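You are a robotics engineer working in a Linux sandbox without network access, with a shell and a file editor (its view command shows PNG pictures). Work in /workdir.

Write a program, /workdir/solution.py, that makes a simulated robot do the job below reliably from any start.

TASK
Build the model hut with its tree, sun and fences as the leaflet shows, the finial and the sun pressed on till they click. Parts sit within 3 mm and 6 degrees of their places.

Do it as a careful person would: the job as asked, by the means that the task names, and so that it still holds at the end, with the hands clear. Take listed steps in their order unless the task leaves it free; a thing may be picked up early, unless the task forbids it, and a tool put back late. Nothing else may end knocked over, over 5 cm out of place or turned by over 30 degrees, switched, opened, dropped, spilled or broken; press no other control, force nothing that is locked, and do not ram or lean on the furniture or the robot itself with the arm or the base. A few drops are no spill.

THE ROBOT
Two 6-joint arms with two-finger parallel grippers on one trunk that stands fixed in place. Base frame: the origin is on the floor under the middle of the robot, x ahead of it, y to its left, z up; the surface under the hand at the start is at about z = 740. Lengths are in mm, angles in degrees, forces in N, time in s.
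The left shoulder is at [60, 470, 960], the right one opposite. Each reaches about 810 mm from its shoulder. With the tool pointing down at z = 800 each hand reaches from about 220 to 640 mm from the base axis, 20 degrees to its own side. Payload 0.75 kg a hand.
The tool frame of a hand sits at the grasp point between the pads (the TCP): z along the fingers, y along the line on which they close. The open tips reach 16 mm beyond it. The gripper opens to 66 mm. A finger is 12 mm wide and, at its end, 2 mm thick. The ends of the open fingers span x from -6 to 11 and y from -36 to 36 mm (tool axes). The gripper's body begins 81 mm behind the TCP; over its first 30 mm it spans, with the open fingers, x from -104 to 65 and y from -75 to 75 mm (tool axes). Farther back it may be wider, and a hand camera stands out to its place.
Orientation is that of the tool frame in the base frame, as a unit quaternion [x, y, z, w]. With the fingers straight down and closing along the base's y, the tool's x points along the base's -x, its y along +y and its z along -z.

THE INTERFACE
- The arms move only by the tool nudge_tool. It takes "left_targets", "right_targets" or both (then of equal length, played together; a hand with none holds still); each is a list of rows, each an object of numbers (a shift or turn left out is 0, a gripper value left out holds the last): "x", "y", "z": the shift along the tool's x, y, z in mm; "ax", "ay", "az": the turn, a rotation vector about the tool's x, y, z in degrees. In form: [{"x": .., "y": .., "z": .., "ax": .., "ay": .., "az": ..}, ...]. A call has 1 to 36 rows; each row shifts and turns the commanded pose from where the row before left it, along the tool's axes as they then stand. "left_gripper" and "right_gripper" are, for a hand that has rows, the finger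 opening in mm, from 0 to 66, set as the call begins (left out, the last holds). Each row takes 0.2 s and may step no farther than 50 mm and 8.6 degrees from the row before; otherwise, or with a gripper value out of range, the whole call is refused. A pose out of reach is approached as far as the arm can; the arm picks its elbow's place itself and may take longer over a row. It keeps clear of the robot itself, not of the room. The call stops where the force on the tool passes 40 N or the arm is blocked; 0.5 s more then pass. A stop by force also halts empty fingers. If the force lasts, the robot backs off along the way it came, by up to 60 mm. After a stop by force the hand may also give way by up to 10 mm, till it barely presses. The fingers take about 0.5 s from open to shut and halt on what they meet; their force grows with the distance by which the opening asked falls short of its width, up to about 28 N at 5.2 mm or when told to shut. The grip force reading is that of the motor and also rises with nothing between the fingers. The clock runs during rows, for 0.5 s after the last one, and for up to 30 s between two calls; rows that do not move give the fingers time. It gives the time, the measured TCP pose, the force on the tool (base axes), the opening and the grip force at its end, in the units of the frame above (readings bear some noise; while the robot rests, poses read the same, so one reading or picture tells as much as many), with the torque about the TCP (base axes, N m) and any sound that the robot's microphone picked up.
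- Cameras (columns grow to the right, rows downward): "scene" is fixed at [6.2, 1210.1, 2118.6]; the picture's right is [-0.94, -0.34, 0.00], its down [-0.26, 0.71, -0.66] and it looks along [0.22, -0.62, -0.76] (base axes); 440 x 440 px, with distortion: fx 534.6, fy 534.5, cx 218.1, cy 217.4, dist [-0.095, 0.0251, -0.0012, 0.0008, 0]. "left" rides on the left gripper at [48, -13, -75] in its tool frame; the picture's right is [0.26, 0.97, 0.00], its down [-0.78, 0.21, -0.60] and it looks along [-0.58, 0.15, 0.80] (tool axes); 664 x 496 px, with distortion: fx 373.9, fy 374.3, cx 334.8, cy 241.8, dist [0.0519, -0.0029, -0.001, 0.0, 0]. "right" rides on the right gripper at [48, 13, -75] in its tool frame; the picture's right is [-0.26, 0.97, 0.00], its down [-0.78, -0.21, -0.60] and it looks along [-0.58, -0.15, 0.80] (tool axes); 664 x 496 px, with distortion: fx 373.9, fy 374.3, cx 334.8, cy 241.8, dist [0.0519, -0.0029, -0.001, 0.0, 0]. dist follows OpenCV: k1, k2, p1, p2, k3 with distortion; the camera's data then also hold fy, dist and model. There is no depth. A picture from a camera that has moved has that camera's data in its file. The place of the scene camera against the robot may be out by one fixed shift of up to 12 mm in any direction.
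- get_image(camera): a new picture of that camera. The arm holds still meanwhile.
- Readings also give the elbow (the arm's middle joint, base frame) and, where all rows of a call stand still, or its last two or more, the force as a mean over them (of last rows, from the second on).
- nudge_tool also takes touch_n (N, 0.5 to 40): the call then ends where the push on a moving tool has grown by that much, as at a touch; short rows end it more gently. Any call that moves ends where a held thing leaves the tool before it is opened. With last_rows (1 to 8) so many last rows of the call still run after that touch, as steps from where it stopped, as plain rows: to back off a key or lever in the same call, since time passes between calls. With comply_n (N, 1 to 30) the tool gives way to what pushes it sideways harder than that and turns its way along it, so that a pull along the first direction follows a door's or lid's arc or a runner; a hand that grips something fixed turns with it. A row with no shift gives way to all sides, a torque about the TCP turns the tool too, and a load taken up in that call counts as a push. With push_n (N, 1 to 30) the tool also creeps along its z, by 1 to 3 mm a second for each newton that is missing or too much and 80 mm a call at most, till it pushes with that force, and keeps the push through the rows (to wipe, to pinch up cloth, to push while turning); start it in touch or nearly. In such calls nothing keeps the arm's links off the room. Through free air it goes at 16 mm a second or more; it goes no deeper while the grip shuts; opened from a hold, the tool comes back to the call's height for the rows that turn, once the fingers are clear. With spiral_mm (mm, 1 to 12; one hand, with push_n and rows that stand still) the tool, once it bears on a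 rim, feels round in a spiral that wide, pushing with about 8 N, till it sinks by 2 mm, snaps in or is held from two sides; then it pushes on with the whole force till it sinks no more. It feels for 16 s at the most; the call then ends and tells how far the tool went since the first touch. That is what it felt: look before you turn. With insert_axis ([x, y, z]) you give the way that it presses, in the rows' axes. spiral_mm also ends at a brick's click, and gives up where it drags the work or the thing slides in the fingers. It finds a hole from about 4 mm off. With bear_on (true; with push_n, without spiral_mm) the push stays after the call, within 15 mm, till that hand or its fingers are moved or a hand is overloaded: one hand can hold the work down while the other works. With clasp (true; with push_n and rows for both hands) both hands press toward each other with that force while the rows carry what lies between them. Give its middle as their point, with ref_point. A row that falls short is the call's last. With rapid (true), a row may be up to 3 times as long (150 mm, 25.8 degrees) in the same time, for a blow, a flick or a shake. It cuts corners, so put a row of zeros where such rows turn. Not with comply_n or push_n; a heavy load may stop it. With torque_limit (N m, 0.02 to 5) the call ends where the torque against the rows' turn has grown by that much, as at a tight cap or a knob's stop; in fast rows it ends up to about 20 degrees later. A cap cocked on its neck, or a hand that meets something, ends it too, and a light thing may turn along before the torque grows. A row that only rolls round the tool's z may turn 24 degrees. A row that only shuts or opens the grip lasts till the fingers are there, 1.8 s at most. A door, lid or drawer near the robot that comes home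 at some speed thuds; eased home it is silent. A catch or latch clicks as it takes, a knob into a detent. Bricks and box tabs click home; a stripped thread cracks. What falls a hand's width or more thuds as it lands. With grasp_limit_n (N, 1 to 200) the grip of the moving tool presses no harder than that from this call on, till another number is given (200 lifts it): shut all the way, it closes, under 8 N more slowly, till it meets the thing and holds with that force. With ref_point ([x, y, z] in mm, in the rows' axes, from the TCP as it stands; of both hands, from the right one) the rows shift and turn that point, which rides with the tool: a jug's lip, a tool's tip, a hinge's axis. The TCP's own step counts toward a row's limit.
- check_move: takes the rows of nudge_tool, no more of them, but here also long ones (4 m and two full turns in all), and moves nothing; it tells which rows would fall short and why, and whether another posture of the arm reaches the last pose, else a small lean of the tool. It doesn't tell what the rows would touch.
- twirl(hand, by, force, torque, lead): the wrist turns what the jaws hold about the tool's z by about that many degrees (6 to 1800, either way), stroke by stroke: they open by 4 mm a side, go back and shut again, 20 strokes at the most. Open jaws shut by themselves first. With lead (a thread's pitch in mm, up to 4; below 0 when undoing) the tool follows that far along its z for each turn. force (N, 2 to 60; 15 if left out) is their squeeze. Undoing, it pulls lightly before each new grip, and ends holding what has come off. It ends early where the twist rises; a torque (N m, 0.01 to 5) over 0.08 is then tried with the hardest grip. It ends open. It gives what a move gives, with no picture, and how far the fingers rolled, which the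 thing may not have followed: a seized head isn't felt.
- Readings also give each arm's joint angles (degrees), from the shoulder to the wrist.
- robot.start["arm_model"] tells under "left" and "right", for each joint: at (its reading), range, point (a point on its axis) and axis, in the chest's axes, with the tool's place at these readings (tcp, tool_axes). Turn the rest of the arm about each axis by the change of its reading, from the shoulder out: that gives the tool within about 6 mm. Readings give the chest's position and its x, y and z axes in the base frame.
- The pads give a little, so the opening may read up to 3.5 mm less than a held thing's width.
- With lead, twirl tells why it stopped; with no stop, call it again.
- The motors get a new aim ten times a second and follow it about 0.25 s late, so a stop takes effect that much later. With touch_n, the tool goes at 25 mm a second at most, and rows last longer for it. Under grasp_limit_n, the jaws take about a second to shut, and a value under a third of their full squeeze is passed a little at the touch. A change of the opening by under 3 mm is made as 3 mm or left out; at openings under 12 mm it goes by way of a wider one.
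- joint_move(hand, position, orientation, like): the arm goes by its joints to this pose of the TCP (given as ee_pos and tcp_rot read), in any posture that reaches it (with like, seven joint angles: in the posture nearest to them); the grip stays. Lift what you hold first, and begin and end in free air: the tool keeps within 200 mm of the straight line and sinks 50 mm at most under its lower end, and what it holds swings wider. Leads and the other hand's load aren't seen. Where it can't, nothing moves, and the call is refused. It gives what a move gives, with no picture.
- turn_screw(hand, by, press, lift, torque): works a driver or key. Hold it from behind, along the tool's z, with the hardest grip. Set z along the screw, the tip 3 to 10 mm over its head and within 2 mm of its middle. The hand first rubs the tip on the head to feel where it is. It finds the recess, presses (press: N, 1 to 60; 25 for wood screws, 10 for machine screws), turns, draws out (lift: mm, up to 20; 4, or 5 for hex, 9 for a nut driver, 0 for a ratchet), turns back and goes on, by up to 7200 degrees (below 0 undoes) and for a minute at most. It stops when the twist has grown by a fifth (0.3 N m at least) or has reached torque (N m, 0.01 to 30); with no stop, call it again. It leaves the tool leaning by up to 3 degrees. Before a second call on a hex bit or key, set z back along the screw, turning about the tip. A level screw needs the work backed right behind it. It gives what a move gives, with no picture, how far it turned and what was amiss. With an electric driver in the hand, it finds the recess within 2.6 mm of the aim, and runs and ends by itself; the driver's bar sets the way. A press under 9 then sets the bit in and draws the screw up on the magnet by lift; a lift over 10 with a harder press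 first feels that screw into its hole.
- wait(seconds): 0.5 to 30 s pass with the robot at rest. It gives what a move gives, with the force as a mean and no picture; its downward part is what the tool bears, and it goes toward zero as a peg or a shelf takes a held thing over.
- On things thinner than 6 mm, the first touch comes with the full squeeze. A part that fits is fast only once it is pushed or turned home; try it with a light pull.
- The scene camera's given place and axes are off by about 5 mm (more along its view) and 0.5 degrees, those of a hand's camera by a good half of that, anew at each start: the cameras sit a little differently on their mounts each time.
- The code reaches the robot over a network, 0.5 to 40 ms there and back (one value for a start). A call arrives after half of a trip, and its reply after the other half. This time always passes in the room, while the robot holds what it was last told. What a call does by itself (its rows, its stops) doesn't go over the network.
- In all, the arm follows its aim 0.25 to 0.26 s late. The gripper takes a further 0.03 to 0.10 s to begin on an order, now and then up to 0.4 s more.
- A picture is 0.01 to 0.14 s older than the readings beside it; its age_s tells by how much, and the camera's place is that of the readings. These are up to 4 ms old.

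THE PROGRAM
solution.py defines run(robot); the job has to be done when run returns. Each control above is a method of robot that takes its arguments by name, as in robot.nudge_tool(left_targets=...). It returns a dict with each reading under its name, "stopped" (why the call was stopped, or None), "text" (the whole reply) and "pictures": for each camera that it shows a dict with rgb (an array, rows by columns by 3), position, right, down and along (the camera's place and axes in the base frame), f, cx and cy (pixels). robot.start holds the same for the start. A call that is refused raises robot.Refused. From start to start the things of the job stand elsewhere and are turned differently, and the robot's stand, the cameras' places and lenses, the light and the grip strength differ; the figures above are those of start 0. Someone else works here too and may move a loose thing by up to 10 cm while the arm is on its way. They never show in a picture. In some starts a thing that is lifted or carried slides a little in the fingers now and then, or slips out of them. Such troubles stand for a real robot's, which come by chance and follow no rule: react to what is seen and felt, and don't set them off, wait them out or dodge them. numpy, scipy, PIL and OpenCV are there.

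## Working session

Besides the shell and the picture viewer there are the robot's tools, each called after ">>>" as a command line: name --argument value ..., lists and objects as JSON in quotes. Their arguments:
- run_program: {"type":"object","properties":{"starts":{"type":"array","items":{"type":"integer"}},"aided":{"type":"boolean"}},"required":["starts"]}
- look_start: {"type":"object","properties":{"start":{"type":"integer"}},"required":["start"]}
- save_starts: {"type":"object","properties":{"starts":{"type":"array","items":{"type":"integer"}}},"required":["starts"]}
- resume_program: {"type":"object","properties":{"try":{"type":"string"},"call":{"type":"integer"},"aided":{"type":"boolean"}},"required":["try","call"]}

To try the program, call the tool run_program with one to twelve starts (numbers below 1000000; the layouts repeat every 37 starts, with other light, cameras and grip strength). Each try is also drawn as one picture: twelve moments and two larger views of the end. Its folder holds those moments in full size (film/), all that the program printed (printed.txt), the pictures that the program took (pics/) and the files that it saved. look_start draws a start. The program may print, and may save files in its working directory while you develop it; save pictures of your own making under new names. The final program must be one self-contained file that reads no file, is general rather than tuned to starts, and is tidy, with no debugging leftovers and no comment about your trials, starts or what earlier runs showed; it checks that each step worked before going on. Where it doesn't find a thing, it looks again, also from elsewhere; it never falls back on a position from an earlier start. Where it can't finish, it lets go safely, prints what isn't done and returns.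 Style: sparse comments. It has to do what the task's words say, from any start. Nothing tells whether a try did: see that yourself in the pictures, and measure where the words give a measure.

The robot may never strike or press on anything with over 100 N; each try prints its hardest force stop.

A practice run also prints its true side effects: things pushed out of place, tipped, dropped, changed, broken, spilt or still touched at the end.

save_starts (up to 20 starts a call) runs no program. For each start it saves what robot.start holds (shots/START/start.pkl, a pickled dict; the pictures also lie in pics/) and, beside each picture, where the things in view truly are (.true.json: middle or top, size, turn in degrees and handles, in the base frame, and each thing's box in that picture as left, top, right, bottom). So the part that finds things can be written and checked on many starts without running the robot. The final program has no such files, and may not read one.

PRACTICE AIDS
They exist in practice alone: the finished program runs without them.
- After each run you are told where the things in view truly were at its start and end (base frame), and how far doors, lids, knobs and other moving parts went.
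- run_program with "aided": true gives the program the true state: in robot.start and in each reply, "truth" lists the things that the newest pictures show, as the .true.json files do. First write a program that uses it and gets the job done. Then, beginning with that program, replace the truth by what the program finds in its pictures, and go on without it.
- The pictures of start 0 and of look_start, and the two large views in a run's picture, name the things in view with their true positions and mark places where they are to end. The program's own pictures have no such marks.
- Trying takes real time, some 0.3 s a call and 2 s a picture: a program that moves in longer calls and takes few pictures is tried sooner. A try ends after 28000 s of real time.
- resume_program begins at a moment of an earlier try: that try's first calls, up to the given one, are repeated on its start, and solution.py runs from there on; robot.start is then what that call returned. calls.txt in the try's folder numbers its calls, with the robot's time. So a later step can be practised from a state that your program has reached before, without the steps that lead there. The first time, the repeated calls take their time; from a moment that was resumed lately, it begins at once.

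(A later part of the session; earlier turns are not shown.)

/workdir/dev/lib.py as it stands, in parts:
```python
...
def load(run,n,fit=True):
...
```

View /workdir/start0/pics/000_scene.png

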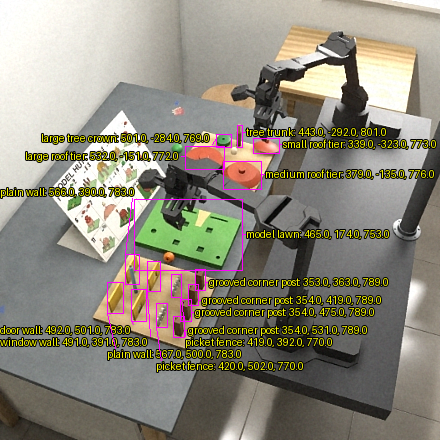

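```bash
cd /workdir && cat dev/sub.py; cat dev/r2.py | head -30; cat dev/ex.py; python - <<'E'
import json,glob
for s in range(37):
    seen={}
    for f in glob.glob(f'shots/{s}/pics/*.true.json'):
        d=json.load(open(f))
        for t in (d if isinstance(d,list) else d.get('things',d)):
            seen[t['name']]=t
    if s==0: print(seen[list(seen)[0]])
    g=lambda n:[[round(x) for x in (t.get('middle') or t.get('top'))] for k,t in seen.items() if n in k]
    print(s,g('lawn'),g('sun'),g('small tree'))
E
```

```text
def sub(p,a,b):
    p='/workdir/src/'+p; s=open(p).read(); assert s.count(a)==1,(p,s.count(a),a); open(p,'w').write(s.replace(a,b))
def between(p,a,b,new):
    p='/workdir/src/'+p; s=open(p).read(); i=s.index(a); j=s.index(b,i) if b else len(s); open(p,'w').write(s[:i]+new+s[j:])
from lib import *
from lay import truth
import lib
for k in ('frame','rz','carry','rect','circle','inv'): globals()[k]=getattr(lib,k)
SE=[(HUT+(42*a,42*b),'L',(0,90)) for a in(-1,1) for b in(-1,1)]+[(HUT+(0,42),'L',(0,)),(HUT+(0,-42),'L',(0,)),(HUT+(42,0),'L',(90,)),(HUT+(-42,0),'L',(90,)),((-78,-80),'L',(0,)),((34,-80),'L',(0,)),(POLE_AT,'L',None),(HUT,'R',None),(TREE_AT,'R',None)]
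def leans(x,y,yaw):
    out=[]
    for p,arm,dirs in SE:
        c,s=np.cos(yaw*DEG),np.sin(yaw*DEG); dx=x+c*p[0]-s*p[1]-60; dy=y+s*p[0]+c*p[1]-(470 if arm=='L' else -470)
        r=np.hypot(dx,dy); b=np.arctan2(dy,dx)-yaw*DEG
        eff=1 if dirs is None else np.max([np.abs(np.cos(b-d*DEG)) for d in dirs],0)
        side2=r*r*(1-eff**2); need=r*eff-np.sqrt(np.maximum(555**2-side2,0))
        out.append(np.where(side2>555**2,90,np.degrees(np.arcsin(np.clip(need/200,0,1)))))
    return np.array(out)
def layout(s):
    T=truth(s); g=lambda n:[t for t in T if n in t['name']]; l=g('lawn')[0]
    d=(g('door') or g('window'))[0]; TL=frame(d['centre'],rz(d['yaw']+90))@frame((-30,-55 if 'door' in d['name'] else 55,0))
    lr=g('large roof')[0]; TR=frame(lr['centre'],rz(lr['yaw']+90))@frame((-74.6,-46.6,0))
    return l['centre'][0],l['centre'][1],l['yaw'],TL,TR
rim=np.vstack([np.linspace(a,b,12) for a,b in zip(rect(300,200),np.roll(rect(300,200),1,0))])
def room(x,y,yaw,TL,TR):
    c,s=np.cos(yaw*DEG)[:,None],np.sin(yaw*DEG)[:,None]; P=np.stack([x[:,None]+c*rim[:,0]-s*rim[:,1],y[:,None]+s*rim[:,0]+c*rim[:,1]],2)
    return np.min([(np.abs((P-T[:2,3])@T[:2,:2])-(150,125)).max(2).min(1) for T in (TL,TR)]+[P[...,0].min(1)-220],0)
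if __name__=='__main__':
  for s in range(37):
    x,y,yaw,TL,TR=layout(s); L=leans(np.array([x]),np.array([y]),np.array([yaw]))[:,0]; line='%2d (%d,%d,%4d) trays %d,%d %d,%d'%(s,x,y,yaw,*TL[:2,3],*TR[:2,3])
    f=lambda L:'P%2d W%2d F%2d p%2d R%2d T%2d'%(L[:4].max(),L[4:8].max(),L[8:10].max(),*L[10:])
    line+=' | '+f(L)
    for mx in (0,40):
        X,Y,A=np.mgrid[340:520:10,-100:200:10,-mx:mx+1:10].reshape(3,-1).astype(float); ok=room(X,Y,A+yaw,TL,TR)>10
# ex.py run kindname pics place : rerun identify offline
from lib import *
def show(w,pics,part,out,half=70,sc=3):
    ims=[]
    for p in pics:
        u,v=p.project(carry(part.pose(),part.shape.middle)[None])[0]
        for bodies in ([],[part]):
            im=overlay(w,p,bodies,sc); im=cv2.copyMakeBorder(im,300,300,300,300,0)
            ims.append(im[int(300+(v-half)*sc):int(300+(v-half)*sc)+2*half*sc,int(300+(u-half)*sc):int(300+(u-half)*sc)+2*half*sc].copy())
    return ims
def case(run,ns,idx,place):
    w,_=load(run,ns[-1]+1,False); pics=[]
    for n in ns:
        d=pickle.load(open(f'/workdir/runs/{run}/dbg/{n:03d}.pkl','rb')); d['data']['rgb']=cv2.imdecode(d['data']['rgb'],1)
        pics.append(Picture(w.arms[d['side']=='right'],d['data']))
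    part=w.parts[idx]; part.sure=False
    t=time.time(); r=identify(w,pics,part,np.array(place,float)); print(run,part.kind.name,r,pose_str(part.pose()),carry(part.pose(),part.shape.middle),'%.1fs'%(time.time()-t))
    return w,pics,part
if __name__=='__main__':
    ims=[]
    for c in [('013_start13',(15,16,17),18,(544,-496,778)),('013_start0',(18,19,20),18,(668,-196,754)),('013_start0',(12,13,14),11,(492,292,767)),('013_start13',(12,13,14),11,(372,532,767))]:
        ims+=show(*case(*c),None,65,2)
    mont(ims,6,'v/a.png')
{'name': 'model lawn', 'centre': [465.0, 174.0, 753.0], 'size': [300.0, 200.0, 26.0], 'yaw': 0.0, 'tilt': 0, 'foot_top_z': [740.0, 766.0], 'box': [7, -22, 276, 228]}Traceback (most recent call last):
  File "<stdin>", line 10, in <module>
  File "<stdin>", line 9, in <lambda>
TypeError: 'NoneType' object is not iterable
```

```bash
cd /workdir && python - <<'E'
import json,glob
for s in range(37):
    seen={}
    for f in glob.glob(f'shots/{s}/pics/*.true.json'):
        d=json.load(open(f))
        for t in (d if isinstance(d,list) else d.get('things',d)):
            seen[t['name']]=t
    if s==0: print(list(seen))
    g=lambda n:[[round(x) for x in t['centre']]+[t['tilt']] for k,t in seen.items() if n in k]
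    print(s,g('lawn'),g('sun'),g('small tree'),g('finial'))
E
```

```text
['model lawn', 'grooved corner post', 'door wall', 'window wall', 'plain wall', 'picket fence', 'large roof tier', 'medium roof tier', 'small roof tier', 'tree trunk', 'large tree crown']
0 [[465, 174, 753, 0]] [] [] []
1 [[521, -7, 753, 0]] [] [] []
2 [[458, 32, 753, 0]] [] [] []
3 [[461, 76, 753, 0]] [] [] []
4 [[514, 46, 753, 0]] [] [] []
5 [[538, 78, 753, 0]] [] [] []
6 [[431, 132, 753, 0]] [] [] []
7 [[521, 17, 753, 0]] [] [] []
8 [[430, -12, 753, 0]] [] [[600, -341, 753, 0]] []
9 [[457, 85, 753, 0]] [] [] []
10 [[490, 72, 753, 0]] [] [] []
11 [[455, 115, 753, 0]] [] [] []
12 [[469, 1, 753, 0]] [] [] []
13 [[460, 46, 753, 0]] [] [] []
14 [[441, -11, 753, 0]] [] [] []
15 [[528, 95, 753, 0]] [] [[589, -356, 762, 47]] []
16 [[463, -2, 753, 0]] [] [[655, -405, 753, 0]] []
17 [[478, 56, 753, 0]] [] [] []
18 [[448, 74, 753, 0]] [] [] []
19 [[465, -17, 753, 0]] [] [] []
20 [[489, 28, 753, 0]] [] [] []
21 [[458, 103, 753, 0]] [] [] []
22 [[496, 139, 753, 0]] [] [] []
23 [[399, 65, 753, 0]] [] [] []
24 [[509, 74, 753, 0]] [] [] []
25 [[450, 51, 753, 0]] [] [] []
26 [[463, 160, 753, 0]] [] [] []
27 [[451, 94, 753, 0]] [] [] []
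28 [[521, 129, 753, 0]] [] [] []
29 [[459, 95, 753, 0]] [] [] []
30 [[449, 128, 753, 0]] [] [] []
31 [[452, 33, 753, 0]] [] [] []
32 [[438, -41, 753, 0]] [] [] []
33 [[473, 4, 753, 0]] [] [] []
34 [[479, 136, 753, 0]] [] [] []
35 [[519, 162, 753, 0]] [] [] []
36 [[451, -69, 753, 0]] [] [] []
```

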